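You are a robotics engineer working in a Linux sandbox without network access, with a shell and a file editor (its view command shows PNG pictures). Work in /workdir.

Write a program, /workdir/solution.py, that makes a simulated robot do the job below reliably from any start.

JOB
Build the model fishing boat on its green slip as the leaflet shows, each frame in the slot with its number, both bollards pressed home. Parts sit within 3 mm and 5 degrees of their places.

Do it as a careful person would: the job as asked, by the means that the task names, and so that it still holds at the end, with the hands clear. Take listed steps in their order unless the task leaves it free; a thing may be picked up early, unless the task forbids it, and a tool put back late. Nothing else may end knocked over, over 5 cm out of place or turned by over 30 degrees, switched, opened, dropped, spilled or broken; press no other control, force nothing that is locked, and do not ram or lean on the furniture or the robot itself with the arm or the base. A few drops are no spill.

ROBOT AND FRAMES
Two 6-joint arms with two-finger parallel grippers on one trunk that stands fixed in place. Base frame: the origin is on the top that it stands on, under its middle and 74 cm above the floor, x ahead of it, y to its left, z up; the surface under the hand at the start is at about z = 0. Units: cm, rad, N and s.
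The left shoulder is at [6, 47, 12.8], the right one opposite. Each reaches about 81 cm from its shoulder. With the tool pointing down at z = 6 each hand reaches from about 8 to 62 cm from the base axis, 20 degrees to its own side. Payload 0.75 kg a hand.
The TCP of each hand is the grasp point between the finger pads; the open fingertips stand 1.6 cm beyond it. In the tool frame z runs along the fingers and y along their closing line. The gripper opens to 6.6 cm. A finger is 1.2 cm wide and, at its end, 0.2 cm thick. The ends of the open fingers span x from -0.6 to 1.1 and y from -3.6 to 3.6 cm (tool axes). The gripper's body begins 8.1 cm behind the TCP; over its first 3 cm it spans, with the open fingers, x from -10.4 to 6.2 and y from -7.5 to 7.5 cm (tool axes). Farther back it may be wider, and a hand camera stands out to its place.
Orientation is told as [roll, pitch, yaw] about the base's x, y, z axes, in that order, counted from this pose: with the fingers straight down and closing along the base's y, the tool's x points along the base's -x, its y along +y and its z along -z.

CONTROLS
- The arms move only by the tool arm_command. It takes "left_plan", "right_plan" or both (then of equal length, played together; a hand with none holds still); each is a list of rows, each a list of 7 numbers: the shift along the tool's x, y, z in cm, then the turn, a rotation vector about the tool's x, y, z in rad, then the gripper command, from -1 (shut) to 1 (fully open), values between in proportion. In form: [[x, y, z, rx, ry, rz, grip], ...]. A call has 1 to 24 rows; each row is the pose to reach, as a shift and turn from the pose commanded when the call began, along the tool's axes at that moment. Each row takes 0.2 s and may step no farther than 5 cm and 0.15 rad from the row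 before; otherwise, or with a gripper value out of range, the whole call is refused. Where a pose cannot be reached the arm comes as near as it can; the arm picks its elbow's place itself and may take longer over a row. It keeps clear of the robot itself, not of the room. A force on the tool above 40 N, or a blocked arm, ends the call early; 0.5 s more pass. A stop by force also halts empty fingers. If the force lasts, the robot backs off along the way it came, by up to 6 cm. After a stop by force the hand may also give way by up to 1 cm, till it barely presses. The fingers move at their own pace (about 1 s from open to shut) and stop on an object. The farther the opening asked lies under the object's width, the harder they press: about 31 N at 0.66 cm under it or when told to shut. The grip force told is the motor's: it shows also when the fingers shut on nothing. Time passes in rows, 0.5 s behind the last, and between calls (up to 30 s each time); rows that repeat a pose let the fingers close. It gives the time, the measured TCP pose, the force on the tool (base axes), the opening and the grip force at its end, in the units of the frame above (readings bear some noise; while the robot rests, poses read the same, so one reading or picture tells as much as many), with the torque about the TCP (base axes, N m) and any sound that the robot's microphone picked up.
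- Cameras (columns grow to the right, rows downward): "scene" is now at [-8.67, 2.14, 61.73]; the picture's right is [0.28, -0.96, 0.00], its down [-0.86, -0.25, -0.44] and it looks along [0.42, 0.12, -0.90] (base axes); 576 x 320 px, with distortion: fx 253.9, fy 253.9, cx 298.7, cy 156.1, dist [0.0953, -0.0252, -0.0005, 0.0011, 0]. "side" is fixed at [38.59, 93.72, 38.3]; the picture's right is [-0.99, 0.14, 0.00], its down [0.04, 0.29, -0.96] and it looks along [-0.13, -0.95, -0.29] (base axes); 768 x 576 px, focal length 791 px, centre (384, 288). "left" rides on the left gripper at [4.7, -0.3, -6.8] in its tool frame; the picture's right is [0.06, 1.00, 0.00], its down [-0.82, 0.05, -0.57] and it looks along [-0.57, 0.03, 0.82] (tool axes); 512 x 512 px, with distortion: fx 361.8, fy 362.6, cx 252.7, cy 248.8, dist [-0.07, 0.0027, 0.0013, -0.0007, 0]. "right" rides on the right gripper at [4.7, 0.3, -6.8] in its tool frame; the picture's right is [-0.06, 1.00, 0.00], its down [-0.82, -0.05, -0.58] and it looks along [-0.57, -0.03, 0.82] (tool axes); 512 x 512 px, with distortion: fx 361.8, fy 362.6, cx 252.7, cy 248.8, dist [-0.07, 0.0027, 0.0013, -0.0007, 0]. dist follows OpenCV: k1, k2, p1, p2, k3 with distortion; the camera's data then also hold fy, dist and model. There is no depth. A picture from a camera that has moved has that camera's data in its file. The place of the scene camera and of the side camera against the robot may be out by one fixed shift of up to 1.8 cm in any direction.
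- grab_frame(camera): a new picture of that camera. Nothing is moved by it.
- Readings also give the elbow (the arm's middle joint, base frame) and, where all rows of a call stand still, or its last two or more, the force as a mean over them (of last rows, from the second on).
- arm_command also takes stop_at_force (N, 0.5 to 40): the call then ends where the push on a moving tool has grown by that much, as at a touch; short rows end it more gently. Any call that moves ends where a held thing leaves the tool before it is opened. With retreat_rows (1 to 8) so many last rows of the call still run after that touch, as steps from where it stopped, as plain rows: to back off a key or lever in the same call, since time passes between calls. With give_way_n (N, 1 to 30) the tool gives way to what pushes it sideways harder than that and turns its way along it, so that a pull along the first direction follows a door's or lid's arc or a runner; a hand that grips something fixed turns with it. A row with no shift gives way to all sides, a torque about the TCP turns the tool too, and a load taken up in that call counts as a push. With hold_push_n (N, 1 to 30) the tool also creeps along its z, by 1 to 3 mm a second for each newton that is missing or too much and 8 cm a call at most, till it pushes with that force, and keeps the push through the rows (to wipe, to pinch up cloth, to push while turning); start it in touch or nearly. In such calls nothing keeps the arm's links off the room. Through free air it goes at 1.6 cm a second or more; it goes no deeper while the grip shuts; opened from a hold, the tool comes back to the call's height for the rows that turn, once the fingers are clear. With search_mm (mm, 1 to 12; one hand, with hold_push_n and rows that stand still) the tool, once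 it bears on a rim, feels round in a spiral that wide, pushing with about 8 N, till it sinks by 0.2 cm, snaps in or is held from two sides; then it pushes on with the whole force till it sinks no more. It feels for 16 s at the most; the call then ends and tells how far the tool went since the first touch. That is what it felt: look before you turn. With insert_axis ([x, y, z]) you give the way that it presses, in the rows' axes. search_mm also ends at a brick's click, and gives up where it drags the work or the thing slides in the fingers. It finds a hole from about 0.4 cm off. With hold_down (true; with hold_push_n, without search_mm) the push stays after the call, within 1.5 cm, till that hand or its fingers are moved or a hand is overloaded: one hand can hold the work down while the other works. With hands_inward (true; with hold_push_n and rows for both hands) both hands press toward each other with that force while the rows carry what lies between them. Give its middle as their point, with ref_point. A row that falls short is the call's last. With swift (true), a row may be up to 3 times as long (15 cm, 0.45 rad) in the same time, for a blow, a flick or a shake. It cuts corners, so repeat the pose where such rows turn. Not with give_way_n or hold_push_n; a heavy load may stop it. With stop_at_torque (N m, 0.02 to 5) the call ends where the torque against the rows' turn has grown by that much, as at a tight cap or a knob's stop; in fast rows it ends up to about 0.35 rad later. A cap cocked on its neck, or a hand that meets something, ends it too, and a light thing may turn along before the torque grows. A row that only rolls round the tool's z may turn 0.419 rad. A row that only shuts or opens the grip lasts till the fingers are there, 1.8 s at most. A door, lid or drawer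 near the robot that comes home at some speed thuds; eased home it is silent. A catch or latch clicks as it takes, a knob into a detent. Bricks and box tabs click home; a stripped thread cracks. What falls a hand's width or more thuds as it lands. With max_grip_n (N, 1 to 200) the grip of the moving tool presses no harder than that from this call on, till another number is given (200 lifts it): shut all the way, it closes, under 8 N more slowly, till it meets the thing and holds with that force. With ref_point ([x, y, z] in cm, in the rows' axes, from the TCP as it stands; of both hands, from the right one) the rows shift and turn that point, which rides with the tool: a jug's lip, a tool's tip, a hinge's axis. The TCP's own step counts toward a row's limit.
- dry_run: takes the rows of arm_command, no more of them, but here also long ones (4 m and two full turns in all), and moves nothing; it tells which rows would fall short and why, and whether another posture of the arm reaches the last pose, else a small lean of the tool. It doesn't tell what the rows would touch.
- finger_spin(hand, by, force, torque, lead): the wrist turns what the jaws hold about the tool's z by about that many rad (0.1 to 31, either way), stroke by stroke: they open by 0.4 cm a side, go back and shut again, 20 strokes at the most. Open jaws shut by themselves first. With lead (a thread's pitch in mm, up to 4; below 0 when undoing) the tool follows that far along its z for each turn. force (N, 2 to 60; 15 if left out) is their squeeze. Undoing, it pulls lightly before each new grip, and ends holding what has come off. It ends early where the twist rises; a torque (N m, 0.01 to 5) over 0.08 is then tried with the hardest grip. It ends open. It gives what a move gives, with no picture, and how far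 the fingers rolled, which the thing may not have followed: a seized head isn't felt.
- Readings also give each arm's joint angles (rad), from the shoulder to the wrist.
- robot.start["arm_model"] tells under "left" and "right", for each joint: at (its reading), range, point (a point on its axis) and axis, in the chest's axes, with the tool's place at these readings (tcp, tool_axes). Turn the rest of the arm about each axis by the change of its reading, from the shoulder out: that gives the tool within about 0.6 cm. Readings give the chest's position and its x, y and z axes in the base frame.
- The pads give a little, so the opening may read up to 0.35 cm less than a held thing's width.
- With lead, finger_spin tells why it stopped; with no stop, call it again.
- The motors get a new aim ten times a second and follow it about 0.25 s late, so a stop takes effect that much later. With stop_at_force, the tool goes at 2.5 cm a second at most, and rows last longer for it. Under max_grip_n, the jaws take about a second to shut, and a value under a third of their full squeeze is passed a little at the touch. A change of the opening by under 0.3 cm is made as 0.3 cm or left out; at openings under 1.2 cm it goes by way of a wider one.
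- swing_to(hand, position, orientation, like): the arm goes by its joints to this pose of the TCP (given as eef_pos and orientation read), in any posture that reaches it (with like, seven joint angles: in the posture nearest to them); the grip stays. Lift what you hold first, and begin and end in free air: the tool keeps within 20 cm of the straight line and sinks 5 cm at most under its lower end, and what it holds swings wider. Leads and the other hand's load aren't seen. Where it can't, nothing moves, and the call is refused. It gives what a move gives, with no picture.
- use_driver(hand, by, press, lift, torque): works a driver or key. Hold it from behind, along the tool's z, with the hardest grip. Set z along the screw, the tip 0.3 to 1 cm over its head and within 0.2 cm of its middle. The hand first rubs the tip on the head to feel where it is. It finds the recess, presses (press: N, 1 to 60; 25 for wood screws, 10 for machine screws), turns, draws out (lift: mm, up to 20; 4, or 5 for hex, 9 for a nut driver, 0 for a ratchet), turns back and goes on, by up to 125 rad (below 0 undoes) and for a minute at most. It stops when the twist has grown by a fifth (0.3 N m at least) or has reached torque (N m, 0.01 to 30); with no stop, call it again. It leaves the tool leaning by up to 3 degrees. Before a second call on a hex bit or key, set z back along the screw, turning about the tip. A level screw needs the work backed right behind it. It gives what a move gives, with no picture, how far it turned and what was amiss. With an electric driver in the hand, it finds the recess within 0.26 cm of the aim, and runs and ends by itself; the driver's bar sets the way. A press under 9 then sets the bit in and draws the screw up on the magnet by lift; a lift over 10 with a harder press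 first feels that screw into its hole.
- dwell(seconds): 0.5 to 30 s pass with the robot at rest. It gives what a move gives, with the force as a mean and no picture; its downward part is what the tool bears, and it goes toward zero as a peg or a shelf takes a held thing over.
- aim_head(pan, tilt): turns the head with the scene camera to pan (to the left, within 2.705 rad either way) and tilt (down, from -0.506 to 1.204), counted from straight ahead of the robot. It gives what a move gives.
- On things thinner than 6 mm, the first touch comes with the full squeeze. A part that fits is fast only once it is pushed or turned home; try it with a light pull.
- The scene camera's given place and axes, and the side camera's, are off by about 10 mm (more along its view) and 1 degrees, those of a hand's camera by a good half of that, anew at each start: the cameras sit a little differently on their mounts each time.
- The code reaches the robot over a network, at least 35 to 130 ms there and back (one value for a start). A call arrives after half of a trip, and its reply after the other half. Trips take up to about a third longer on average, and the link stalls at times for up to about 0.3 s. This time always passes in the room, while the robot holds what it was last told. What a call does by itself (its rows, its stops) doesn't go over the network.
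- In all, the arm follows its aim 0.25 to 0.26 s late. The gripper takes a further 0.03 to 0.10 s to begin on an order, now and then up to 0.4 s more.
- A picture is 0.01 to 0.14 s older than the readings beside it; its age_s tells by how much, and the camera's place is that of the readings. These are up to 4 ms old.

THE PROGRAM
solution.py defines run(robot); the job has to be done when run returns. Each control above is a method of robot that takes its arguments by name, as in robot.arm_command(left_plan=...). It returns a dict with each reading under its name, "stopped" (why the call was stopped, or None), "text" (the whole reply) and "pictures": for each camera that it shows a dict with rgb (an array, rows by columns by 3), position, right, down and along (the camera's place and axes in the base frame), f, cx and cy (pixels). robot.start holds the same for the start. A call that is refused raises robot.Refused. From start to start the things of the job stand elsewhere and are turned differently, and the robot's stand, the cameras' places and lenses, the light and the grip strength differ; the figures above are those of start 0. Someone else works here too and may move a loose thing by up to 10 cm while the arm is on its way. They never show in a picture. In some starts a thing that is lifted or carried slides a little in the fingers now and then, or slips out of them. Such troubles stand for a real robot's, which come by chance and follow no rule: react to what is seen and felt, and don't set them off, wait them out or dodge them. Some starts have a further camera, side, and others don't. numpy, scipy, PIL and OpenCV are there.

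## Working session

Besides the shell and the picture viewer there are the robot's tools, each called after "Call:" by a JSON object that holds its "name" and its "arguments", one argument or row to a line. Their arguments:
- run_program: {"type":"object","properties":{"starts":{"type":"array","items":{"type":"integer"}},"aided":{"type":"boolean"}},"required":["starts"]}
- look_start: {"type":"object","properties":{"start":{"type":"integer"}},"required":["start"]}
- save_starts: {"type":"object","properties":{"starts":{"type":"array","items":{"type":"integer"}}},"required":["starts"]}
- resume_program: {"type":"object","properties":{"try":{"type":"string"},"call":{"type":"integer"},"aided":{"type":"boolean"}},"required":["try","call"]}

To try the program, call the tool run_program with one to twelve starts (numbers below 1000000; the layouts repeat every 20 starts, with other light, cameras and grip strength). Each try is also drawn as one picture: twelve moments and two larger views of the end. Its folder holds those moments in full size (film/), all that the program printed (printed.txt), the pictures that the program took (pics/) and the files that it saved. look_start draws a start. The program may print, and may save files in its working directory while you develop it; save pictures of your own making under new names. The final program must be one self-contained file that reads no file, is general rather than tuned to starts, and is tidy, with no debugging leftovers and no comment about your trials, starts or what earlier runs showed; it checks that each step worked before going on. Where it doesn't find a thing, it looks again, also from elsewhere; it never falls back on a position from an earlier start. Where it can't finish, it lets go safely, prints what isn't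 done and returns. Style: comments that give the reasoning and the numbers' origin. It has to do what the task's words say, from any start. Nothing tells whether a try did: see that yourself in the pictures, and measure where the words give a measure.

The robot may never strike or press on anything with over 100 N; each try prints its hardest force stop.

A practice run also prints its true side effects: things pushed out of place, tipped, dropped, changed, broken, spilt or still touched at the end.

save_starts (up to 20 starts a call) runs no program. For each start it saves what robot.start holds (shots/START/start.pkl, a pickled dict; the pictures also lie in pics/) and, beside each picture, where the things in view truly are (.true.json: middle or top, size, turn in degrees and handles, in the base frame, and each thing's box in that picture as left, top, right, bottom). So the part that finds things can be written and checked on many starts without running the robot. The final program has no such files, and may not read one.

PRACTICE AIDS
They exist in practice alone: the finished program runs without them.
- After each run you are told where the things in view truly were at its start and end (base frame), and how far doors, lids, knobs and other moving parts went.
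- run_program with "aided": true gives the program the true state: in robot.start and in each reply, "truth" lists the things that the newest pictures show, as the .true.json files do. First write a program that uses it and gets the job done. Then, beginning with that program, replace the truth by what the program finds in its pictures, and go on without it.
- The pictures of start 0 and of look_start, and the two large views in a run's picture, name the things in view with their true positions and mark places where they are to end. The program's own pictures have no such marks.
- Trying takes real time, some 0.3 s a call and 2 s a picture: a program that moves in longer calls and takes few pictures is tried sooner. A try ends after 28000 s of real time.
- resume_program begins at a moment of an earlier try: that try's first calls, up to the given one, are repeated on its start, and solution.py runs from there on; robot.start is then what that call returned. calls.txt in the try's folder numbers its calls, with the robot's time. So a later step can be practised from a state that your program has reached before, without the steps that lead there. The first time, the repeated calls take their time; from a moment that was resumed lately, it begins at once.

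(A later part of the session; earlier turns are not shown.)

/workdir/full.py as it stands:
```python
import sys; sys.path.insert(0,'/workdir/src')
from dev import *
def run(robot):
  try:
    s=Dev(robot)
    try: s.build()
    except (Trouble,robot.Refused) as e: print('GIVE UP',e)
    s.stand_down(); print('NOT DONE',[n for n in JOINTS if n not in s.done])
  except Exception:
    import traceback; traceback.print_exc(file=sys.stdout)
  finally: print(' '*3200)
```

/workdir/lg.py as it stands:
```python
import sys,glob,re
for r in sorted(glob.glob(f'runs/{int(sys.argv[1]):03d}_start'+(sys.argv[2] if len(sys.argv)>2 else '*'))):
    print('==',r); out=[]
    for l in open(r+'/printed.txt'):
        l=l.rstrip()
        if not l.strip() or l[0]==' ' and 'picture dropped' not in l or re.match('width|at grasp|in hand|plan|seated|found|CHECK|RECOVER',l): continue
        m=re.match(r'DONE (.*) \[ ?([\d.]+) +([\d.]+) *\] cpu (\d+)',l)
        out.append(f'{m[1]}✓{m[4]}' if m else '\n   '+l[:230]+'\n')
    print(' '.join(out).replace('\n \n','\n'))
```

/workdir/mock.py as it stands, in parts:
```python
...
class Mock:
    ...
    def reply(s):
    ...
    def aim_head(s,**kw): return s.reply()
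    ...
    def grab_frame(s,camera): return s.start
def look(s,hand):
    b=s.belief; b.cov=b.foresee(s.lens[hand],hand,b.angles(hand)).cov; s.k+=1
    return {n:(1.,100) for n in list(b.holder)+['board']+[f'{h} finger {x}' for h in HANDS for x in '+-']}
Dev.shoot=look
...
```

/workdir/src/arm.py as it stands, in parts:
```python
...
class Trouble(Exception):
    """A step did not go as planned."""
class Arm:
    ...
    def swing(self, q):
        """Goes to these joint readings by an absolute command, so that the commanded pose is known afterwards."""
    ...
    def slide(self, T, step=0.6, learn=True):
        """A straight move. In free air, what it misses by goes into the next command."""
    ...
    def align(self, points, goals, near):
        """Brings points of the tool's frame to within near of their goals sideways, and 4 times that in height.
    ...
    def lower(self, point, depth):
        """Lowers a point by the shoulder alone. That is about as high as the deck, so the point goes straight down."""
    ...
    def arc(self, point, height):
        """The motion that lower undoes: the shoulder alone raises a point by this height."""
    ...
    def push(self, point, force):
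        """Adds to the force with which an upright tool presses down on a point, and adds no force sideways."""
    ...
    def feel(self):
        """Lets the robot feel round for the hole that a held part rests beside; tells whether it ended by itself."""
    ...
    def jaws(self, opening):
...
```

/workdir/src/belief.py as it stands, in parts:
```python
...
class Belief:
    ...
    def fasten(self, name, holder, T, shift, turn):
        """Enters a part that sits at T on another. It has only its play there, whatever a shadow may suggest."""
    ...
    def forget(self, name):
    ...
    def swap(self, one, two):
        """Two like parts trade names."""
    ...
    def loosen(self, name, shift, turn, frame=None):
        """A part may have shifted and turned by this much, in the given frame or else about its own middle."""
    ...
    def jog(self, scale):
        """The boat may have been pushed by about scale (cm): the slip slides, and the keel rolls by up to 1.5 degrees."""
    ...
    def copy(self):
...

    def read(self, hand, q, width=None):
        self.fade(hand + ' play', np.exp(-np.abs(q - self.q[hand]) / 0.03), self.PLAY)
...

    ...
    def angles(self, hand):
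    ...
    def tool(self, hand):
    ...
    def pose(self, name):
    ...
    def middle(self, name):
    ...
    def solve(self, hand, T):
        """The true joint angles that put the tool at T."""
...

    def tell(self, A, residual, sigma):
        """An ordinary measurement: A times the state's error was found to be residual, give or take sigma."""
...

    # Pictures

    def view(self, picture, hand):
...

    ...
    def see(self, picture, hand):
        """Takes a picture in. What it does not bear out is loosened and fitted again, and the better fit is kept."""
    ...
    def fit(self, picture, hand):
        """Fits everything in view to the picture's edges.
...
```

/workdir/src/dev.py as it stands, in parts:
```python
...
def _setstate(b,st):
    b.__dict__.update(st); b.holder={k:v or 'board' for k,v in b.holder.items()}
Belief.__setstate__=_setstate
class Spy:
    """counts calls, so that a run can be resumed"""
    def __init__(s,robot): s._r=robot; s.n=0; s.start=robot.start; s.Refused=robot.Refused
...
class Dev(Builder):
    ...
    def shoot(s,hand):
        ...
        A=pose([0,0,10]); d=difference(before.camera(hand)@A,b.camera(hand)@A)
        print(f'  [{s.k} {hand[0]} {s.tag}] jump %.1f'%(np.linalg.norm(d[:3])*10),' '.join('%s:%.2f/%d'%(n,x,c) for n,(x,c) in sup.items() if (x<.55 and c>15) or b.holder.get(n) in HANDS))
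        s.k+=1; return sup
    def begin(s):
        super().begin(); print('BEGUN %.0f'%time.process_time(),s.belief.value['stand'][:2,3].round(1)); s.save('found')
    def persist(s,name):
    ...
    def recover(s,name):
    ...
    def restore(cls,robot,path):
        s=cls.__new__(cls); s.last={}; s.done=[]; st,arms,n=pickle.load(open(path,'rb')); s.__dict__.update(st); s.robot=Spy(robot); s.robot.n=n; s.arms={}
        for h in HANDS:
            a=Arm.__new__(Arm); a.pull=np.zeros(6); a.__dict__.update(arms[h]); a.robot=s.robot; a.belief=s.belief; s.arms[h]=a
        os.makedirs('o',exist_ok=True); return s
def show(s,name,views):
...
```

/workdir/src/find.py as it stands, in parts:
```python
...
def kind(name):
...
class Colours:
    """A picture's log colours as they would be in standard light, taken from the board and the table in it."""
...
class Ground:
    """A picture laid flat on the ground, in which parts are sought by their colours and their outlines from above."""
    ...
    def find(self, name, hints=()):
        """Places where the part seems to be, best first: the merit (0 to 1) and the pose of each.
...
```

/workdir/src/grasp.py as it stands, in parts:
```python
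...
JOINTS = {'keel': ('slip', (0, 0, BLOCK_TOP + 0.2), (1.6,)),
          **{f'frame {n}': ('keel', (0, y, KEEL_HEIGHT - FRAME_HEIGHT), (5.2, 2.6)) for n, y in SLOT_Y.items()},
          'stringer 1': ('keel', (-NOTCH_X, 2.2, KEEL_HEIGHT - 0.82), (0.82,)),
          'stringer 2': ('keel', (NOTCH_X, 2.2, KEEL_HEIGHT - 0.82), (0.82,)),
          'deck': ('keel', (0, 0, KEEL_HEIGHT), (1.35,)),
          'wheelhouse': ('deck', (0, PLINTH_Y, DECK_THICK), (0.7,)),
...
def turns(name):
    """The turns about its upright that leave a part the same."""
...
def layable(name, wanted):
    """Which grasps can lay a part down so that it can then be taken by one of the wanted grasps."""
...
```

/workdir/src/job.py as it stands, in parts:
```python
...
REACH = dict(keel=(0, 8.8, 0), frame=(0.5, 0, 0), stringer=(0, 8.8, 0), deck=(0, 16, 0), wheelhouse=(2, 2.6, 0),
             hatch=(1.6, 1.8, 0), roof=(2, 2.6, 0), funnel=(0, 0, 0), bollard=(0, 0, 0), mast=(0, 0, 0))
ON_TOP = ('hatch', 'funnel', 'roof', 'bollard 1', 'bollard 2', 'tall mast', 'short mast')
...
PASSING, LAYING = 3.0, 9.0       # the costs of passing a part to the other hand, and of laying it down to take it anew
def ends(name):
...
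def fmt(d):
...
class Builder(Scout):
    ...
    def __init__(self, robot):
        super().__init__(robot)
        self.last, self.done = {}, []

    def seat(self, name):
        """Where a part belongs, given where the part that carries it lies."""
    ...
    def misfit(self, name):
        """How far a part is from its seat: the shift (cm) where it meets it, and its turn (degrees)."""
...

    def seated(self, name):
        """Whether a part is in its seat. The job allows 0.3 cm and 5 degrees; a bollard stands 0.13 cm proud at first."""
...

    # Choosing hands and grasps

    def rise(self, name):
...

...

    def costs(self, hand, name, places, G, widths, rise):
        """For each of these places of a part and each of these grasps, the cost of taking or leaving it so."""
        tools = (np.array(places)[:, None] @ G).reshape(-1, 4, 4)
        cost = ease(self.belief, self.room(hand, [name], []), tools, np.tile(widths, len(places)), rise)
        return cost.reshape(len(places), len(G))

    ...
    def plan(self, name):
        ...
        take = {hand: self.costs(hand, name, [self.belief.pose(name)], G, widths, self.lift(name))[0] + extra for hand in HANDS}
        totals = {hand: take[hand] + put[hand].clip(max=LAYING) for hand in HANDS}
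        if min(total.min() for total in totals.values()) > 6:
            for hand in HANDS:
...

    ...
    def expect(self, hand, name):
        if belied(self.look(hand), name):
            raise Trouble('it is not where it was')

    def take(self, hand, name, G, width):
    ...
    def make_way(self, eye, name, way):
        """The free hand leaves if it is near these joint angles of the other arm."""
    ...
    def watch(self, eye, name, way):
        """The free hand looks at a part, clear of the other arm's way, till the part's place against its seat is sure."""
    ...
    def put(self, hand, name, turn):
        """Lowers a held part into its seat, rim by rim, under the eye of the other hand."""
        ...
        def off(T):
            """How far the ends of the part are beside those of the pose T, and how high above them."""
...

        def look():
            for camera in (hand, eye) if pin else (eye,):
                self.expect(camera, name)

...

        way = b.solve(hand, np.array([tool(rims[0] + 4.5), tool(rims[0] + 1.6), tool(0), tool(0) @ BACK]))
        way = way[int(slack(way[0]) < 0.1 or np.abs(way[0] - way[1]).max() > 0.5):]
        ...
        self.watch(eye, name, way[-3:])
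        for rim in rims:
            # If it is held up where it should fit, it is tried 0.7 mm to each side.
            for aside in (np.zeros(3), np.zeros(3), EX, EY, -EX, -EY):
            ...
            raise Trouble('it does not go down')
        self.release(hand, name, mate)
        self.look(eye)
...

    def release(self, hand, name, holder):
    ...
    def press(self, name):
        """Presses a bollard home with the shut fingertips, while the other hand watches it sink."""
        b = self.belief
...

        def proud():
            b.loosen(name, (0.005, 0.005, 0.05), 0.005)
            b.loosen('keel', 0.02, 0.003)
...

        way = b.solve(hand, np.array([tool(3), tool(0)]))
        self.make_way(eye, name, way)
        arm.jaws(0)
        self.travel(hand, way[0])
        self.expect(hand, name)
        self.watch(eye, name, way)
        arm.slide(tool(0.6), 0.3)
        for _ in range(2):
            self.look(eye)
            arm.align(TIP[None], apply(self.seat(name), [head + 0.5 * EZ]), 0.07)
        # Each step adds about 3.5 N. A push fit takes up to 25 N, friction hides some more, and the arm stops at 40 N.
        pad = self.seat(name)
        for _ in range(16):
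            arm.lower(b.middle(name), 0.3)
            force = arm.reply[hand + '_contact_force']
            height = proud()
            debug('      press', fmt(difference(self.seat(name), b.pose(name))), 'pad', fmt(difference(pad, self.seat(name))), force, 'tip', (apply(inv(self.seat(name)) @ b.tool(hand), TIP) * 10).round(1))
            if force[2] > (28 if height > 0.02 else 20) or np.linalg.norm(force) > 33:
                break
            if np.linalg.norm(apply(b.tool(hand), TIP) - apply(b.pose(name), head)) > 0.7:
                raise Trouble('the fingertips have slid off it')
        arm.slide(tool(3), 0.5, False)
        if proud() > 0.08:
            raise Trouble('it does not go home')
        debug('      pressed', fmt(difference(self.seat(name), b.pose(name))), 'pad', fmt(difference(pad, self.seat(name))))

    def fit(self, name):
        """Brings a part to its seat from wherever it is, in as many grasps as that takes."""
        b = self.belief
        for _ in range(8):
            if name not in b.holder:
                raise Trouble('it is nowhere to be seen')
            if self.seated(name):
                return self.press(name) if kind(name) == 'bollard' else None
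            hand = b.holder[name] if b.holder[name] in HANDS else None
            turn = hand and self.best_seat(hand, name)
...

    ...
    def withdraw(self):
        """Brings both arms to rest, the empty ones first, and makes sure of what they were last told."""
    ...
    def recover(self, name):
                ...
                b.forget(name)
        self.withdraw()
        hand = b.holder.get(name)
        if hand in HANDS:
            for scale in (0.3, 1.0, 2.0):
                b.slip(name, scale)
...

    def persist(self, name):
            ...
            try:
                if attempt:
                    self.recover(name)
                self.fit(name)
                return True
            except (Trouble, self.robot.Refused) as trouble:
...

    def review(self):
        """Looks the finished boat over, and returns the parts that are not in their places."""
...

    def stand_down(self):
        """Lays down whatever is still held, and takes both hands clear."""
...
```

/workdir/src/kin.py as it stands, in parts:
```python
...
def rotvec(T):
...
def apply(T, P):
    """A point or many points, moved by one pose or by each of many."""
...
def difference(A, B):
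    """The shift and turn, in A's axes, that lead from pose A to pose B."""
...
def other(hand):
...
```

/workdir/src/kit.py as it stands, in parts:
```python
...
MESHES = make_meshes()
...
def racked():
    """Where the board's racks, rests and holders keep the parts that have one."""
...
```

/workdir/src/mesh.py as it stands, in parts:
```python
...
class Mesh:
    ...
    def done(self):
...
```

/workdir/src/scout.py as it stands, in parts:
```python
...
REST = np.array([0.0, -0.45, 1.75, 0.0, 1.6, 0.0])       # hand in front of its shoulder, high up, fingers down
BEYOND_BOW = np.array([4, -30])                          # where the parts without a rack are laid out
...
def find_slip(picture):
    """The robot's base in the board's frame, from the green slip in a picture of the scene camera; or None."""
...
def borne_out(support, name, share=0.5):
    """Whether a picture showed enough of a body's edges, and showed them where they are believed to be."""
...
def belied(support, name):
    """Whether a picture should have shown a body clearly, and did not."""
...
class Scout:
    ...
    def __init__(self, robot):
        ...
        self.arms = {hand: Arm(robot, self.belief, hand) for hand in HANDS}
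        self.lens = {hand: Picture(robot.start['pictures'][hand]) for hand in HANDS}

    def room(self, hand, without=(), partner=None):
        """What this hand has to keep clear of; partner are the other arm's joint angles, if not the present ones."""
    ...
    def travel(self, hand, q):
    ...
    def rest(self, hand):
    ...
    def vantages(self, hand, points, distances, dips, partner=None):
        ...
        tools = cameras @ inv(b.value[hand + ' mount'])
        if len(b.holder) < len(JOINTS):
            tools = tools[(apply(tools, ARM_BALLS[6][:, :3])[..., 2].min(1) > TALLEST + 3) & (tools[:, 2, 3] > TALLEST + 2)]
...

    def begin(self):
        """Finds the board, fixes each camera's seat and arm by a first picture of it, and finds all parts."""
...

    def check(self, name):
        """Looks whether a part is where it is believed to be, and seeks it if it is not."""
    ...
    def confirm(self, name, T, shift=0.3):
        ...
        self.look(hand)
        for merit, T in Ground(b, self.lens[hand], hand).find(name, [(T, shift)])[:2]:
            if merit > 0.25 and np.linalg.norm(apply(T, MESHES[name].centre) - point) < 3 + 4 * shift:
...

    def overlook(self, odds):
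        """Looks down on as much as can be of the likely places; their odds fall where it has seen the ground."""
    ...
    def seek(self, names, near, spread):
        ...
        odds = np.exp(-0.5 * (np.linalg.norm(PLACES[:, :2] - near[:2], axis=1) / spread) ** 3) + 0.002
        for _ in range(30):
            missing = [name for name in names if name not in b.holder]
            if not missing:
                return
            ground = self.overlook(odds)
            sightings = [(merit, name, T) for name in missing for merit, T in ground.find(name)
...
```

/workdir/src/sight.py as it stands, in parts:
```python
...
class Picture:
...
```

```bash
cd /workdir; cat > ed.py <<'EOF'
def sub(path, old, new, n=1):
    s=open(path).read(); assert s.count(old)>=1, (path, old[:60]); assert n==0 or s.count(old)==n, (path, old[:60], s.count(old)); open(path,'w').write(s.replace(old,new))
def cut(path, start, end, new):
    """replaces from start up to (not including) end"""
    s=open(path).read(); assert s.count(start)==1,(path,start,s.count(start)); a=s.index(start); b=s.index(end,a+len(start)) if end else len(s); open(path,'w').write(s[:a]+new+s[b:])
EOF
python - <<'EOF'
from ed import *
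cut('src/belief.py','    def tell(self','    # Pictures\n','')
S='src/scout.py'
sub(S,"if len(b.holder) < len(JOINTS):","if JOINTS.keys() - b.holder.keys():")
sub(S,"""        self.lens = {hand: Picture(robot.start['pictures'][hand]) for hand in HANDS}
""","""        self.lens = {hand: Picture(robot.start['pictures'][hand]) for hand in HANDS}
        self.unseen = list(racked())
""")
cut(S,'    def begin(self):','    def check(self, name):','''    def find_board(self):
        """Finds the board by the head's camera, and enters all that has its place on it."""
        b = self.belief
        for arm in self.arms.values():
            arm.swing(REST)
        for pan, tilt in ((0, 1.05), (0, 0.85), (0.35, 1.0), (-0.35, 1.0)):
            self.robot.aim_head(pan=pan, tilt=tilt)
            stand = find_slip(Picture(self.robot.grab_frame(camera='scene')['pictures']['scene']))
            if stand is not None:
                break
        else:
            raise Trouble('the green slip is not to be seen')
        b.value['stand'] = stand
        b.fasten('slip', 'board', np.eye(4), 0.005, 0.0005)
        b.jog(0.1)
        for name, T in racked().items():
            b.place(name, T, (0.1, 0.1, 0.01), 0.015)

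    def calibrate(self):
        """Fixes each camera's seat and arm by a few pictures of the board."""
        for hand, names in (('left', ('frame 4', 'keel', 'stringer 1')), ('right', ('tall mast', 'keel'))):
            self.rest(other(hand))
            needed = ('board', f'{hand} finger +', f'{hand} finger -')
            if not any(self.inspect('deck', hand, (30, 36), (50, 90), needed) for _ in range(6)):
                raise Trouble(f'the {hand} camera does not show the board')
            for name in names:
                support = self.inspect(name, hand, (20, 28))
                self.unseen = [part for part in self.unseen if not borne_out(support, part, 0.6)]

    def survey(self):
        """Finds the parts that have no rack, and makes sure of those that have not shown in theirs."""
        b = self.belief
        self.seek(list(JOINTS), BEYOND_BOW, 17)
        if {'bollard 1', 'bollard 2'} <= b.holder.keys() and b.middle('bollard 1')[1] > b.middle('bollard 2')[1]:
            b.swap('bollard 1', 'bollard 2')
        while self.unseen:
            self.check(self.unseen.pop())

    def check_boat(self):
        """Looks for the slip with all that is on it, farther and farther from where it was."""
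        b = self.belief
        T = b.value['slip']
        for scale in (0.3, 1.5, 5):
            b.jog(scale)
            if borne_out(self.inspect('slip', None, (28, 36), (35, 80)), 'boat'):
                return
            b.value['slip'] = T
        raise Trouble('the slip is not where it was')

''')
cut(S,"        for merit, T in Ground(b, self.lens[hand], hand).find(name, [(T, shift)])[:2]:","    def overlook(self",'''        # Each way in which it may lie gets a belief of its own, and the second picture helps to choose among them.
        rivals, scores = [], []
        for merit, T in Ground(b, self.lens[hand], hand).find(name, [(T, shift)])[:4]:
            if merit > 0.25 and np.linalg.norm(apply(T, MESHES[name].centre) - point) < 3 + 4 * shift:
                rival = b.copy()
                rival.place(name, T, 0.2, 0.1)
                rival.fit(self.lens[hand], hand)
                rivals.append((merit, rival))
        if rivals:
            b.become(rivals[0][1])
            trusted, lens = self.inspect(name, hand, (far - 3, far + 9)), self.lens[hand]
            for merit, rival in rivals if trusted else ():
                for arm in HANDS:
                    rival.read(arm, b.q[arm], b.width[arm])
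                support, view = rival.see(lens, hand), rival.view(lens, hand)
                scores.append(borne_out(support, name, 0.55) and merit + support[name][0] * Colours(lens, view).share(view, name))
                debug('      rival', round(merit, 2), np.round(support.get(name, 0), 2), np.round(scores[-1], 2), rival.middle(name).round(1), rival.pose(name)[2, :3].round(2))
        if any(scores):
            b.become(rivals[np.argmax(scores)][1])
            debug('found', name, round(max(scores), 2), b.middle(name).round(1), b.pose(name)[2, :3].round(2))
            return True
        b.forget(name)
        debug('refuted', name, point.round(1))
        return False

''')
sub(S,"""        for _ in range(30):
            missing = [name for name in names if name not in b.holder]
            if not missing:
                return
""","""        for count in range(30):
            missing = [name for name in names if name not in b.holder]
            if not missing:
                return
            # A part may have been refuted only for a poor view of it, so each place gets another chance later.
            if count % 6 == 5:
                refuted.clear()
""")
sub('src/belief.py','''    def read(self, hand, q, width=None):''','''    def become(self, twin):
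        vars(self).update(vars(twin.copy()))

    def read(self, hand, q, width=None):''')

J='src/job.py'
sub(J,"self.last, self.done = {}, []","self.last, self.done, self.whim = {}, [], 0")
sub(J,'''    # Choosing hands and grasps
''','''    def fasten(self, name):
        """From now on a seated part is taken to be at its very place, but for the play of its joint (0.2 mm)."""
        b = self.belief
        mate, place, _ = JOINTS[name]
        now = inv(b.pose(mate)) @ b.pose(name)
        T = pose(place) @ min(turns(name), key=lambda turn: np.linalg.norm(rotvec(inv(turn) @ now)))
        if kind(name) == 'stringer':
            T[1, 3] = now[1, 3]
        b.fasten(name, mate, T, 0.015, 0.015 / max(*REACH[kind(name)], 1.5))
        b.jog(0.1 if name == 'keel' else 0.02)

    # Choosing hands and grasps
''')
sub(J,'''        """For each of these places of a part and each of these grasps, the cost of taking or leaving it so."""
''','''        """For each of these places of a part and each of these grasps, the cost of taking or leaving it so.

        After a mishap, chance is added, so that the next try differs."""
''')
sub(J,"return cost.reshape(len(places), len(G))","return cost.reshape(len(places), len(G)) + self.belief.rng.uniform(0, self.whim, len(G))")
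sub(J,'''        totals = {hand: take[hand] + put[hand].clip(max=LAYING) for hand in HANDS}
''','''        laying = LAYING * (2 - layable(name, np.isfinite(np.minimum(*put.values()))))
        totals = {hand: take[hand] + np.minimum(put[hand], laying) for hand in HANDS}
''')
sub(J,'''        if belied(self.look(hand), name):
            raise Trouble('it is not where it was')
''','''        support = self.look(hand)
        if belied(support, name):
            raise Trouble('it is not where it was')
        share, count = support.get('boat', (1, 0))
        if share < 0.25 and count > 150:
            raise Trouble('the boat is not where it was')
''')
cut(J,"        def look():\n            for camera in (hand, eye) if pin","        way = b.solve(hand, np.array([tool(rims[0] + 4.5)",'''        def look(*cameras):
            for camera in cameras:
                self.expect(camera, name)

        def level():
            """How high the part is after a touch, which may have moved it in the fingers and the boat too."""
            b.loosen(name, 0.03, 0.01, b.tool(hand) @ pose(TIP))
            b.jog(0.03)
            look(*(hand, eye) if pin else (eye,))
            return off(place(0))[1]

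        def sink(height):
            """Lowers the part to this height, or presses with about 1 N for each missing mm; tells where it has got."""
            depth = apply(inv(place(height)), b.pose(name)[:3, 3])[2]
            debug('      sink', round(depth, 2))
            if depth > (0.7 if long else 1.1):
                arm.slide(tool(height), 0.3, False)
            else:
                arm.lower(b.pose(name)[:3, 3], max(depth, 0.1))
            return level()

        def hover(rim, aside):
            """The pose from which the shoulder alone takes the part squarely over the rim."""
            goal = aside @ place(rim - 0.1)
            return arm.arc(goal[:3, 3], 0.45) @ goal

        def enter(rim, aside):
            arm.slide(hover(rim, aside) @ inv(b.value[name]), 0.3)
            for _ in range(3):
                arm.align(apply(b.value[name], ends(name)), apply(hover(rim, aside), ends(name)), near)
                look(hand, eye)
                if off(hover(rim, aside))[0] < 1.5 * near:
                    break
            height = sink(rim - 0.45)
            # The lead-ins are 0.2 cm deep. A part that has got into them is worth a little more force.
            if rim - 0.3 < height < rim - 0.1:
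                height = sink(rim - 0.6)
            return height

''')
cut(J,"        for rim in rims:\n","        self.release(hand, name, mate)",'''        height = np.inf
        for rim in rims:
            # If it is held up where it should fit, it is tried 0.7 mm to each side.
            for aside in (np.zeros(3), np.zeros(3), EX, EY, -EX, -EY):
                height, settled = enter(rim, pose(0.07 * aside)) if height > rim - 0.3 else height, True
                # Feeling round takes 8 N, and the long deck turns in the fingers at half of that.
                if height > rim - 0.3 and name != 'deck':
                    settled = arm.feel()
                    b.jog(0.1)
                    height = level()
                if height <= rim - 0.3:
                    break
                arm.slide(pose(1.4 * EZ) @ b.tool(hand), 0.3, False)
                if not settled:
                    arm.swing(arm.aim)
                look(hand, eye)
                if np.linalg.norm(rotvec(inv(grip) @ b.value[name])) > 0.12:
                    raise Trouble('it has turned in the fingers')
            else:
                raise Trouble('it does not go in')
        if not any(sink(-depth) < 0.25 for depth in ((0.1,) if kind(name) == 'bollard' else (0.3, 0.7))):
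            raise Trouble('it does not go down')
''')
cut(J,"        def proud():\n","    def fit(self, name):",'''        way = b.solve(hand, np.array([tool(3), tool(0)]))
        self.make_way(eye, name, way)
        arm.jaws(0)
        self.travel(hand, way[0])
        self.expect(hand, name)
        self.watch(eye, name, way)
        arm.slide(tool(0.6), 0.3)
        for _ in range(2):
            self.look(eye)
            arm.align(TIP[None], apply(self.seat(name), [head + 0.5 * EZ]), 0.07)
        top = apply(b.pose(name), head)
        arm.lower(top, apply(b.tool(hand), TIP)[2] - top[2])
        # A push fit takes up to 25 N, friction hides some more, and the arm stops at 40 N.
        for _ in range(10):
            arm.push(top, 4)
            force = arm.reply[hand + '_contact_force']
            debug('      press', force, 'tip', ((apply(b.tool(hand), TIP) - top) * 10).round(1))
            if np.linalg.norm(apply(b.tool(hand), TIP) - top) > 1.0:
                raise Trouble('the fingertips have slid off it')
            if force[2] > 29 or np.linalg.norm(force) > 33:
                break
        arm.slide(tool(3), 0.5, False)
        b.loosen(name, (0.01, 0.01, 0.08), 0.01)
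        b.jog(0.1)
        for camera in (eye, hand, eye):
            self.expect(camera, name)
        debug('      pressed', fmt(difference(self.seat(name), b.pose(name))))
        if apply(inv(self.seat(name)) @ b.pose(name), head / 2)[2] - head[2] / 2 > 0.08:
            raise Trouble('it does not go home')

''')
sub(J,'''"""Presses a bollard home with the shut fingertips, while the other hand watches it sink."""''','''"""Presses a bollard home with the shut fingertips; the other hand guides them, and sees whether it has sunk."""''')
sub(J,'''                return self.press(name) if kind(name) == 'bollard' else None
''','''                if kind(name) == 'bollard':
                    self.press(name)
                return self.fasten(name)
''')
sub(J,'''        self.withdraw()
        hand = b.holder.get(name)
''','''        self.withdraw()
        self.check_boat()
        hand = b.holder.get(name)
''')
sub(J,'''            try:
                if attempt:
                    self.recover(name)
''','''            self.whim = 0.5 * attempt
            try:
                if attempt:
                    self.recover(name)
''')
cut(J,"    def review(self):","    def stand_down(self):",'''    def insist(self, step):
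        """Carries out a step of looking about, starting over from rest if an arm is stopped on its way."""
        for _ in range(4):
            try:
                return step()
            except (Trouble, self.robot.Refused) as trouble:
                print(f'Looking about: {trouble}')
                with suppress(Trouble, self.robot.Refused):
                    self.withdraw()
        raise Trouble('the hands cannot look about')

    def review(self):
        """Looks the finished boat over, in case a later move has disturbed one of the parts on its deck."""
        b, doubtful = self.belief, set()
        placed = [name for name in ON_TOP if name in self.done]
        b.fast -= set(placed)
        for name in placed:
            b.loosen(name, 0.05, 0.015)
        for name in ('bollard 1', 'hatch', 'roof', 'bollard 2'):
            b.jog(0.05)
            support = self.inspect(name if name in placed else 'deck', distances=(20, 30), dips=(20, 60))
            doubtful |= {part for part in placed if belied(support, part)}
        for name in doubtful:
            self.check(name)
        debug('review', doubtful, {name: np.round(self.misfit(name), 2).tolist() for name in placed if name in b.holder})
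        self.done = [name for name in self.done if self.seated(name)]

    def build(self):
        for step in (self.find_board, self.calibrate, self.survey):
            self.insist(step)
        for _ in range(3):
            for name in JOINTS:
                if name not in self.done and self.persist(name):
                    self.done.append(name)
                # Nothing can be built on a part that is missing.
                if name not in self.done and name not in ON_TOP:
                    return
            self.insist(self.review)
            if len(self.done) == len(JOINTS):
                return

''')
D='src/dev.py'
sub(D,"""    def begin(s):
        super().begin();""","""    def survey(s):
        super().survey();""")
sub(D,"if (x<.55 and c>15) or b.holder.get(n) in HANDS))","if (x<.55 and c>15 and n not in b.fast) or b.holder.get(n) in HANDS or n=='boat'))")
sub(D,"    b.__dict__.update(st); b.holder={k:v or 'board' for k,v in b.holder.items()}\n","""    b.__dict__.update(st); b.holder={k:v or 'board' for k,v in b.holder.items()}
    if 'fast' not in st and 'keel' in b.holder:
        b.fast=set(); b.fasten('slip','board',np.eye(4),.005,.0005); b.jog(.2)
""")
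sub(D,"s.last={}; s.done=[]; st","s.last={}; s.done=[]; s.whim=0; s.unseen=[]; st")
sub(D,"""        os.makedirs('o',exist_ok=True); return s""","""        if 'unseen' not in st:
            for n in s.done: s.fasten(n)
        os.makedirs('o',exist_ok=True); return s""")
EOF
cat g1.py | head -30; cp full.py solution.py; timeout 500 python mock.py 2 2>&1 | grep -v "^ " | tail -50
```

```text
import os; os.environ['OMP_NUM_THREADS']='1'; os.environ['OPENBLAS_NUM_THREADS']='1'
from mock import *
import job
def world(k,upto):
    m=Mock(k); s=Dev(m); b=s.belief
    things=json.load(open(f'/workdir/shots/{k}/pics/000_scene.true.json'))['things']; c=[t for t in things if t['name']=='tall mast'][0]['centre']; org=np.array([c[0]-2,c[1]+22.5,0])
    b.value['stand']=pose(-org)
    for h in HANDS: s.arms[h].swing(REST)
    for n,T in racked().items(): b.place(n,T,.01,.001)
    s.seek([n for n in JOINTS if n not in b.holder],0,0)
    for n in JOINTS:
        if n==upto: break
        b.place(n,s.seat(n),.01,.001)
    return s,b,org
if __name__=='__main__':
  os.chdir('/tmp/m'); done=set()
  for k in range(20):
    s,b,org=world(k,'bollard 1')
    if tuple(org.round()) in done: continue
    done.add(tuple(org.round())); print(k,org.round())
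    for n in ('bollard 1','bollard 2'):
        G,w,e=grasps(n); kinds=np.unique(twins(n)); tilt=np.degrees(np.arctan2(G[kinds,2,0],-G[kinds,2,2])).round()
        for h in HANDS:
            c=s.seat_costs(h,n,G[kinds],w[kinds]).min(0)
            print('  ',n,h[0],' '.join('%d:%.1f'%(t,c[tilt==t].min()) for t in np.unique(tilt) if np.isfinite(c[tilt==t].min())))
CHECKPOINT frame6 call 457
plan stringer 1 left 1.26 put 0.38 [0.  2.2 0.3] [ 0.  0. -1.] [-0.  1.  0.]
at grasp [-0.8  1.9  0.5] mm [-0.   0.1 -0.6] deg
width 0.7000000000000001 0.1
in hand [-0.8  1.9  0.5] mm [-0.   0.1 -0.6] deg
seated stringer 1 [ 1.5  0.6 -6.3] mm [1.3 0.6 0.5] deg [0.008 0.016 0.037 0.005 0.017 0.002]
DONE stringer 1 [0. 0.] cpu 32
CHECKPOINT stringer1 call 491
plan stringer 2 left 1.3 put 0.37 [0.  2.2 0.3] [ 0.   -0.26 -0.97] [ 0.    0.97 -0.26]
at grasp [0.6 1.  2.6] mm [-0.2  0.2 -0.2] deg
width 0.7000000000000001 0.1
in hand [0.6 1.  2.6] mm [-0.2  0.2 -0.2] deg
seated stringer 2 [ 2.9 -0.4  1.1] mm [0.1 0.2 0.6] deg [0.    0.029 0.047 0.006 0.013 0.001]
DONE stringer 2 [0. 0.] cpu 36
CHECKPOINT stringer2 call 524
plan deck right 0.69 put 0.33 [ 0.  -4.6  1. ] [ 0.  0. -1.] [1. 0. 0.]
at grasp [-0.8  0.2  2. ] mm [-0.2 -0.1 -0.1] deg
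width 4.29 0.1
in hand [-0.8  0.2  2. ] mm [-0.2 -0.1 -0.1] deg
seated deck [ 3.  -0.5 -0.2] mm [ 0.3 -0.3 -0.6] deg [0.    0.    0.037 0.002 0.    0.   ]
DONE deck [0. 0.] cpu 40
CHECKPOINT deck call 588
plan wheelhouse right 0.73 put 0.35 [0.  0.  2.6] [ 0.   -0.26 -0.97] [ 0.    0.97 -0.26]
at grasp [ 1.5 -2.3  4.3] mm [0.3 0.5 0.3] deg
width 4.7 0.1
in hand [ 1.5 -2.3  4.3] mm [0.3 0.5 0.3] deg
seated wheelhouse [-2.9 -0.6  0.2] mm [ 0.1 -0.1 -0.6] deg [0.    0.    0.014 0.002 0.    0.001]
DONE wheelhouse [0. 0.] cpu 43
CHECKPOINT wheelhouse call 622
plan hatch right 0.92 put 0.46 [0.1 0.  0.6] [ 0.26  0.   -0.97] [0.97 0.   0.26]
at grasp [ 0.1 -1.4  0.8] mm [0.  0.1 0.4] deg
width 4.7 0.1
in hand [ 0.1 -1.4  0.8] mm [0.  0.1 0.4] deg
seated hatch [ 0.8  0.3 -4.6] mm [-1.6  0.7 -0.1] deg [0.005 0.    0.035 0.011 0.012 0.004]
DONE hatch [0. 0.] cpu 46
CHECKPOINT hatch call 655
plan funnel right 0.68 put 0.33 [ 0.  -0.2  3.2] [ 0.07 -0.25 -0.97] [-0.25  0.93 -0.26]
at grasp [1.1 0.2 4.4] mm [-0.4  0.2  0.3] deg
width 1.8499999999999999 0.1
in hand [1.1 0.2 4.4] mm [-0.4  0.2  0.3] deg
seated funnel [-1.4 -0.6 -4. ] mm [ 2.1 -0.2 -0.4] deg [5.837 2.848 0.75  0.159 0.335 0.209]
DONE funnel [0. 0.] cpu 55
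CHECKPOINT funnel call 691
plan roof right 1.11 put 0.46 [0.  0.  0.6] [ 0.  0. -1.] [-0.  1.  0.]
at grasp [ 1.7 -2.   4.8] mm [0.2 0.7 0.6] deg
width 5.300000000000001 0.1
in hand [ 1.7 -2.   4.8] mm [0.2 0.7 0.6] deg
Traceback (most recent call last):
numpy.linalg.LinAlgError: Singular matrix
layout 2 calls 722 rows 5131 cpu 62
```

```bash
cd /workdir; python - <<'EOF'
from ed import *
sub('mock.py',"b.angles(hand)).cov; s.k+=1","b.angles(hand)).cov; w,V=np.linalg.eigh((b.cov+b.cov.T)/2); b.cov=(V*w.clip(1e-14))@V.T; s.k+=1")
sub('g1.py',"    for n,T in racked().items()","    b.fasten('slip','board',np.eye(4),.005,.0005)\n    for n,T in racked().items()")
EOF
timeout 550 python mock.py 2 2>&1 | grep -v "^ " | tail -32
```

```text
RECOVER bollard 1
CHECKPOINT trouble29 call 1036
bollard 1: the slip is not where it was
RECOVER bollard 1
CHECKPOINT trouble30 call 1043
bollard 1: the slip is not where it was
FAILED bollard 1 [17.18 84.29] cpu 292
CHECKPOINT bollard1 call 1050
bollard 2: neither hand can get at it
RECOVER bollard 2
CHECKPOINT trouble31 call 1050
bollard 2: the slip is not where it was
RECOVER bollard 2
CHECKPOINT trouble32 call 1057
bollard 2: the slip is not where it was
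RECOVER bollard 2
CHECKPOINT trouble33 call 1064
bollard 2: the slip is not where it was
RECOVER bollard 2
CHECKPOINT trouble34 call 1072
bollard 2: the slip is not where it was
RECOVER bollard 2
CHECKPOINT trouble35 call 1079
bollard 2: the slip is not where it was
RECOVER bollard 2
CHECKPOINT trouble36 call 1086
bollard 2: the slip is not where it was
FAILED bollard 2 [37.17 84.29] cpu 333
CHECKPOINT bollard2 call 1093
review set() {'hatch': [0.0, 0.0], 'funnel': [0.0, 0.0], 'roof': [0.0, 0.0], 'tall mast': [0.0, 0.0], 'short mast': [0.0, 0.0]}
NOT DONE ['bollard 1', 'bollard 2']
layout 2 calls 1099 rows 7890 cpu 346
```

```bash
cd /workdir; sed -i "s/+\['board'\]+/+['board','boat']+/" mock.py; rm -rf runs/00[2-9]_* runs/01[0-6]_* runs/01[89]_* runs/02[0-8]_*; cp full.py solution.py
```

```text
(no output)
```

Call:
{"name": "run_program", "arguments": {
  "starts": [100,101,102,103]
}}

```text
start 100: the program ran to its end; ended at 104 s after 39 calls; force stops 0; side effects: none; picture: runs/032_start100/film.png
truly, at the start (base frame, cm): boat keel middle [46.3, 4.9, 5.4], turned -90.0 degrees; red dot frame middle [25.7, 38.5, 3.5], turned 0.0 degrees; orange dot frame middle [41.3, 38.5, 3.5], turned 0.0 degrees; yellow dot frame middle [30.9, 38.5, 3.5], turned 0.0 degrees; green dot frame middle [46.5, 38.5, 3.5], turned 0.0 degrees; blue dot frame middle [36.1, 38.5, 3.5], turned 0.0 degrees; purple dot frame middle [20.5, 38.5, 3.5], turned 0.0 degrees; deck stringer middle [35.5, 25.8, 2.2], turned 0.0 degrees; deck stringer middle [35.5, 29.4, 2.2], turned 0.0 degrees; boat deck middle [36.7, 5.0, 2.7], turned -90.0 degrees; white wheelhouse middle [42.0, -19.1, 3.0], turned -109.0 degrees; wheelhouse roof middle [29.7, -28.7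, 1.5], turned 3.0 degrees; hatch cover middle [50.5, -34.6, 1.2], turned 1.0 degrees; boat funnel middle [36.8, -26.6, 3.8], turned -56.0 degrees; tall mast middle [25.0, -17.5, 7.2], turned -90.0 degrees; short mast middle [25.0, -22.5, 5.4], turned -90.0 degrees
truly, at the end (base frame, cm): boat keel middle [46.3, 4.9, 5.4], turned -90.0 degrees; red dot frame middle [25.7, 38.5, 3.5], turned 0.0 degrees; orange dot frame middle [41.3, 38.5, 3.5], turned 0.0 degrees; yellow dot frame middle [30.9, 38.5, 3.5], turned 0.0 degrees; green dot frame middle [46.5, 38.5, 3.5], turned 0.0 degrees; blue dot frame middle [36.1, 38.5, 3.5], turned 0.0 degrees; purple dot frame middle [20.5, 38.5, 3.5], turned 0.0 degrees; deck stringer middle [35.5, 25.8, 2.2], turned 0.0 degrees; deck stringer middle [35.5, 29.4, 2.2], turned 0.0 degrees; boat deck middle [36.7, 5.0, 2.7], turned -90.0 degrees; white wheelhouse middle [42.0, -19.1, 3.0], turned -109.0 degrees; wheelhouse roof middle [29.7, -28.7, 1.5], turned 3.0 degrees; hatch cover middle [50.5, -34.6, 1.2], turned 1.0 degrees; boat funnel middle [36.8, -26.6, 3.8], turned -56.0 degrees; tall mast middle [25.0, -17.5, 7.2], turned -90.0 degrees; short mast middle [25.0, -22.5, 5.4], turned -90.0 degrees

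start 101: the program ran to its end; ended at 2154 s after 1124 calls; force stops 0; side effects: none; picture: runs/032_start101/film.png
truly, at the start (base frame, cm): boat keel middle [51.3, -5.1, 5.4], turned -90.0 degrees; red dot frame middle [30.7, 28.5, 3.5], turned 0.0 degrees; orange dot frame middle [46.3, 28.5, 3.5], turned 0.0 degrees; yellow dot frame middle [35.9, 28.5, 3.5], turned 0.0 degrees; green dot frame middle [51.5, 28.5, 3.5], turned 0.0 degrees; blue dot frame middle [41.1, 28.5, 3.5], turned 0.0 degrees; purple dot frame middle [25.5, 28.5, 3.5], turned 0.0 degrees; deck stringer middle [40.5, 15.8, 2.2], turned 0.0 degrees; deck stringer middle [40.5, 19.4, 2.2], turned 0.0 degrees; boat deck middle [41.7, -5.0, 2.7], turned -90.0 degrees; white wheelhouse middle [36.7, -38.8, 3.0], turned -14.0 degrees; wheelhouse roof middle [49.5, -39.6, 2.1], turned -105.0 degrees; hatch cover middle [49.2, -28.6, 1.5], turned 146.0 degrees; boat funnel middle [52.9, -46.9, 3.8], turned 30.0 degrees; tall mast middle [30.0, -27.5, 7.2], turned -90.0 degrees; short mast middle [30.0, -32.5, 5.4], turned -90.0 degrees
truly, at the end (base frame, cm): boat keel middle [27.9, -5.3, 7.6], turned -90.0 degrees; red dot frame middle [28.0, 5.8, 8.1], turned -90.0 degrees; orange dot frame middle [28.0, 1.4, 8.1], turned -90.0 degrees; yellow dot frame middle [28.0, -3.0, 8.1], turned -90.0 degrees; green dot frame middle [27.9, -7.4, 8.1], turned 90.0 degrees; blue dot frame middle [27.9, -11.8, 8.1], turned -90.0 degrees; purple dot frame middle [27.9, -16.2, 8.1], turned -90.0 degrees; deck stringer middle [25.4, -2.8, 10.3], turned -90.0 degrees; deck stringer middle [30.5, -3.0, 10.3], turned -90.0 degrees; boat deck middle [27.9, -5.2, 11.6],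 turned -90.0 degrees; white wheelhouse middle [28.0, 0.1, 13.2], turned 90.0 degrees; wheelhouse roof middle [28.0, 0.2, 15.2], turned -90.0 degrees; hatch cover middle [27.9, -9.9, 12.3], turned 90.0 degrees; boat funnel middle [27.9, -5.0, 14.0], turned -45.0 degrees; tall mast middle [27.8, -14.4, 17.4], turned 121.0 degrees; short mast middle [28.0, 5.6, 15.6], turned 60.0 degrees

start 102: the program ran to its end; ended at 85 s after 33 calls; force stops 0; side effects: none; picture: runs/032_start102/film.png
truly, at the start (base frame, cm): boat keel middle [51.3, -5.1, 5.4], turned -90.0 degrees; red dot frame middle [30.7, 28.5, 3.5], turned 0.0 degrees; orange dot frame middle [46.3, 28.5, 3.5], turned 0.0 degrees; yellow dot frame middle [35.9, 28.5, 3.5], turned 0.0 degrees; green dot frame middle [51.5, 28.5, 3.5], turned 0.0 degrees; blue dot frame middle [41.1, 28.5, 3.5], turned 0.0 degrees; purple dot frame middle [25.5, 28.5, 3.5], turned 0.0 degrees; deck stringer middle [40.5, 15.8, 2.2], turned 0.0 degrees; deck stringer middle [40.5, 19.4, 2.2], turned 0.0 degrees; boat deck middle [41.7, -5.0, 2.7], turned -90.0 degrees; white wheelhouse middle [46.8, -27.2, 3.0], turned 0.0 degrees; wheelhouse roof middle [43.9, -48.4, 1.2], turned -11.0 degrees; hatch cover middle [34.7, -32.8, 1.5], turned 83.0 degrees; boat funnel middle [52.5, -40.7, 3.8], turned 44.0 degrees; tall mast middle [30.0, -27.5, 7.2], turned -90.0 degrees; short mast middle [30.0, -32.5, 5.4], turned -90.0 degrees
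truly, at the end (base frame, cm): boat keel middle [51.3, -5.1, 5.4], turned -90.0 degrees; red dot frame middle [30.7, 28.5, 3.5], turned 0.0 degrees; orange dot frame middle [46.3, 28.5, 3.5], turned 0.0 degrees; yellow dot frame middle [35.9, 28.5, 3.5], turned 0.0 degrees; green dot frame middle [51.5, 28.5, 3.5], turned 0.0 degrees; blue dot frame middle [41.1, 28.5, 3.5], turned 0.0 degrees; purple dot frame middle [25.5, 28.5, 3.5], turned 0.0 degrees; deck stringer middle [40.5, 15.8, 2.2], turned 0.0 degrees; deck stringer middle [40.5, 19.4, 2.2], turned 0.0 degrees; boat deck middle [41.7, -5.0, 2.7], turned -90.0 degrees; white wheelhouse middle [46.8, -27.2, 3.0], turned 0.0 degrees; wheelhouse roof middle [43.9, -48.4, 1.2], turned -11.0 degrees; hatch cover middle [34.7, -32.8, 1.5], turned 83.0 degrees; boat funnel middle [52.5, -40.7, 3.8], turned 44.0 degrees; tall mast middle [30.0, -27.5, 7.2], turned -90.0 degrees; short mast middle [30.0, -32.5, 5.4], turned -90.0 degrees

start 103: the program ran to its end; ended at 115 s after 43 calls; force stops 0; side effects: none; picture: runs/032_start103/film.png
truly, at the start (base frame, cm): boat keel middle [46.3, -10.1, 5.4], turned -90.0 degrees; red dot frame middle [25.7, 23.5, 3.5], turned 0.0 degrees; orange dot frame middle [41.3, 23.5, 3.5], turned 0.0 degrees; yellow dot frame middle [30.9, 23.5, 3.5], turned 0.0 degrees; green dot frame middle [46.5, 23.5, 3.5], turned 0.0 degrees; blue dot frame middle [36.1, 23.5, 3.5], turned 0.0 degrees; purple dot frame middle [20.5, 23.5, 3.5], turned 0.0 degrees; deck stringer middle [35.5, 10.8, 2.2], turned 0.0 degrees; deck stringer middle [35.5, 14.4, 2.2], turned 0.0 degrees; boat deck middle [36.7, -10.0, 2.7], turned -90.0 degrees;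 white wheelhouse middle [43.5, -34.5, 3.0], turned -90.0 degrees; wheelhouse roof middle [41.3, -49.7, 1.5], turned 90.0 degrees; hatch cover middle [31.3, -39.3, 1.5], turned 171.0 degrees; boat funnel middle [30.3, -47.1, 3.8], turned 175.0 degrees; tall mast middle [25.0, -32.5, 7.2], turned -90.0 degrees; short mast middle [25.0, -37.5, 5.4], turned -90.0 degrees
truly, at the end (base frame, cm): boat keel middle [46.3, -10.1, 5.4], turned -90.0 degrees; red dot frame middle [25.7, 23.5, 3.5], turned 0.0 degrees; orange dot frame middle [41.3, 23.5, 3.5], turned 0.0 degrees; yellow dot frame middle [30.9, 23.5, 3.5], turned 0.0 degrees; green dot frame middle [46.5, 23.5, 3.5], turned 0.0 degrees; blue dot frame middle [36.1, 23.5, 3.5], turned 0.0 degrees; purple dot frame middle [20.5, 23.5, 3.5], turned 0.0 degrees; deck stringer middle [35.5, 10.8, 2.2], turned 0.0 degrees; deck stringer middle [35.5, 14.4, 2.2], turned 0.0 degrees; boat deck middle [36.7, -10.0, 2.7], turned -90.0 degrees; white wheelhouse middle [43.5, -34.5, 3.0], turned -90.0 degrees; wheelhouse roof middle [41.3, -49.7, 1.5], turned 90.0 degrees; hatch cover middle [31.3, -39.3, 1.5], turned 171.0 degrees; boat funnel middle [30.3, -47.1, 3.8], turned 175.0 degrees; tall mast middle [25.0, -32.5, 7.2], turned -90.0 degrees; short mast middle [25.0, -37.5, 5.4], turned -90.0 degrees
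```

```bash
cd /workdir; for s in 100 102 103; do grep -v "^ *$" runs/032_start$s/printed.txt | tail -14 | cut -c1-200; done; python lg.py 32 101 | cut -c1-400
```

```text
    ~~~~~~~~~^^^^^^^^^^^^^^^^^^^^^^^^^^^^^^
  File "/workdir/src/scout.py", line 288, in seek
    if not self.confirm(name, T):
           ~~~~~~~~~~~~^^^^^^^^^
  File "/workdir/src/scout.py", line 231, in confirm
    debug('      rival', round(merit, 2), np.round(support.get(name, 0), 2), np.round(scores[-1], 2), rival.middle(name).round(1), rival.pose(name)[2, :3].round(2))
                                                                             ~~~~~~~~^^^^^^^^^^^^^^^
    return _wrapfunc(a, 'round', decimals=decimals, out=out)
    return _wrapit(obj, method, *args, **kwds)
    result = getattr(arr, method)(*args, **kwds)
numpy._core._exceptions._UFuncOutputCastingError: Cannot cast ufunc 'multiply' output from dtype('float64') to dtype('bool') with casting rule 'same_kind'
    ~~~~~~~~~^^^^^^^^^^^^^^^^^^^^^^^^^^^^^^
  File "/workdir/src/scout.py", line 288, in seek
    if not self.confirm(name, T):
           ~~~~~~~~~~~~^^^^^^^^^
  File "/workdir/src/scout.py", line 231, in confirm
    debug('      rival', round(merit, 2), np.round(support.get(name, 0), 2), np.round(scores[-1], 2), rival.middle(name).round(1), rival.pose(name)[2, :3].round(2))
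                                                                             ~~~~~~~~^^^^^^^^^^^^^^^
    return _wrapfunc(a, 'round', decimals=decimals, out=out)
    return _wrapit(obj, method, *args, **kwds)
    result = getattr(arr, method)(*args, **kwds)
numpy._core._exceptions._UFuncOutputCastingError: Cannot cast ufunc 'multiply' output from dtype('float64') to dtype('bool') with casting rule 'same_kind'
    ~~~~~~~~~^^^^^^^^^^^^^^^^^^^^^^^^^^^^^^
  File "/workdir/src/scout.py", line 288, in seek
    if not self.confirm(name, T):
           ~~~~~~~~~~~~^^^^^^^^^
  File "/workdir/src/scout.py", line 231, in confirm
    debug('      rival', round(merit, 2), np.round(support.get(name, 0), 2), np.round(scores[-1], 2), rival.middle(name).round(1), rival.pose(name)[2, :3].round(2))
                                                                             ~~~~~~~~^^^^^^^^^^^^^^^
    return _wrapfunc(a, 'round', decimals=decimals, out=out)
    return _wrapit(obj, method, *args, **kwds)
    result = getattr(arr, method)(*args, **kwds)
numpy._core._exceptions._UFuncOutputCastingError: Cannot cast ufunc 'multiply' output from dtype('float64') to dtype('bool') with casting rule 'same_kind'
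== runs/032_start101

   BEGUN 47 [-27.6   4.8]
 keel✓54 
   pass frame 1 4.1
 frame 1✓67 
   pass frame 2 4.11
 frame 2✓77 frame 3✓91 frame 4✓100 
   pass frame 5 5.38
 frame 5✓118 frame 6✓130 stringer 1✓145 stringer 2✓157 deck✓172 wheelhouse✓187 hatch✓213 funnel✓240 roof✓256 
   bollard 1: neither hand can get at it
   bollard 1: neither hand can get at it
   bollard 1: neither hand can get at it
   bollard 1: neither hand can get at it
   bollard 1: neither hand can get at it
 bollard 1✓297 
   lay bollard 2 [14.5  3.8  1.4] [1.  0.  0.1] 2.72
 bollard 2✓330 tall mast✓345 short mast✓369 
   review set() {'hatch': [0.05, 0.55], 'funnel': [0.04, 0.18], 'roof': [0.06, 0.34], 'bollard 1': [0.03, 0.38], 'bollard 2': [0.02, 0.76], 'tall mast': [0.02, 0.46], 'short mast': [0.02, 0.22]}
   frame 5: neither hand can get at it
   frame 5: neither hand can get at it
   frame 5: neither hand can get at it
 frame 5✓398 
   review set() {'hatch': [0.05, 0.18], 'funnel': [0.03, 0.05], 'roof': [0.06, 0.11], 'bollard 1': [0.02, 0.44], 'bollard 2': [0.01, 0.73], 'tall mast': [0.02, 0.96], 'short mast': [0.02, 0.28]}
   NOT DONE []
```

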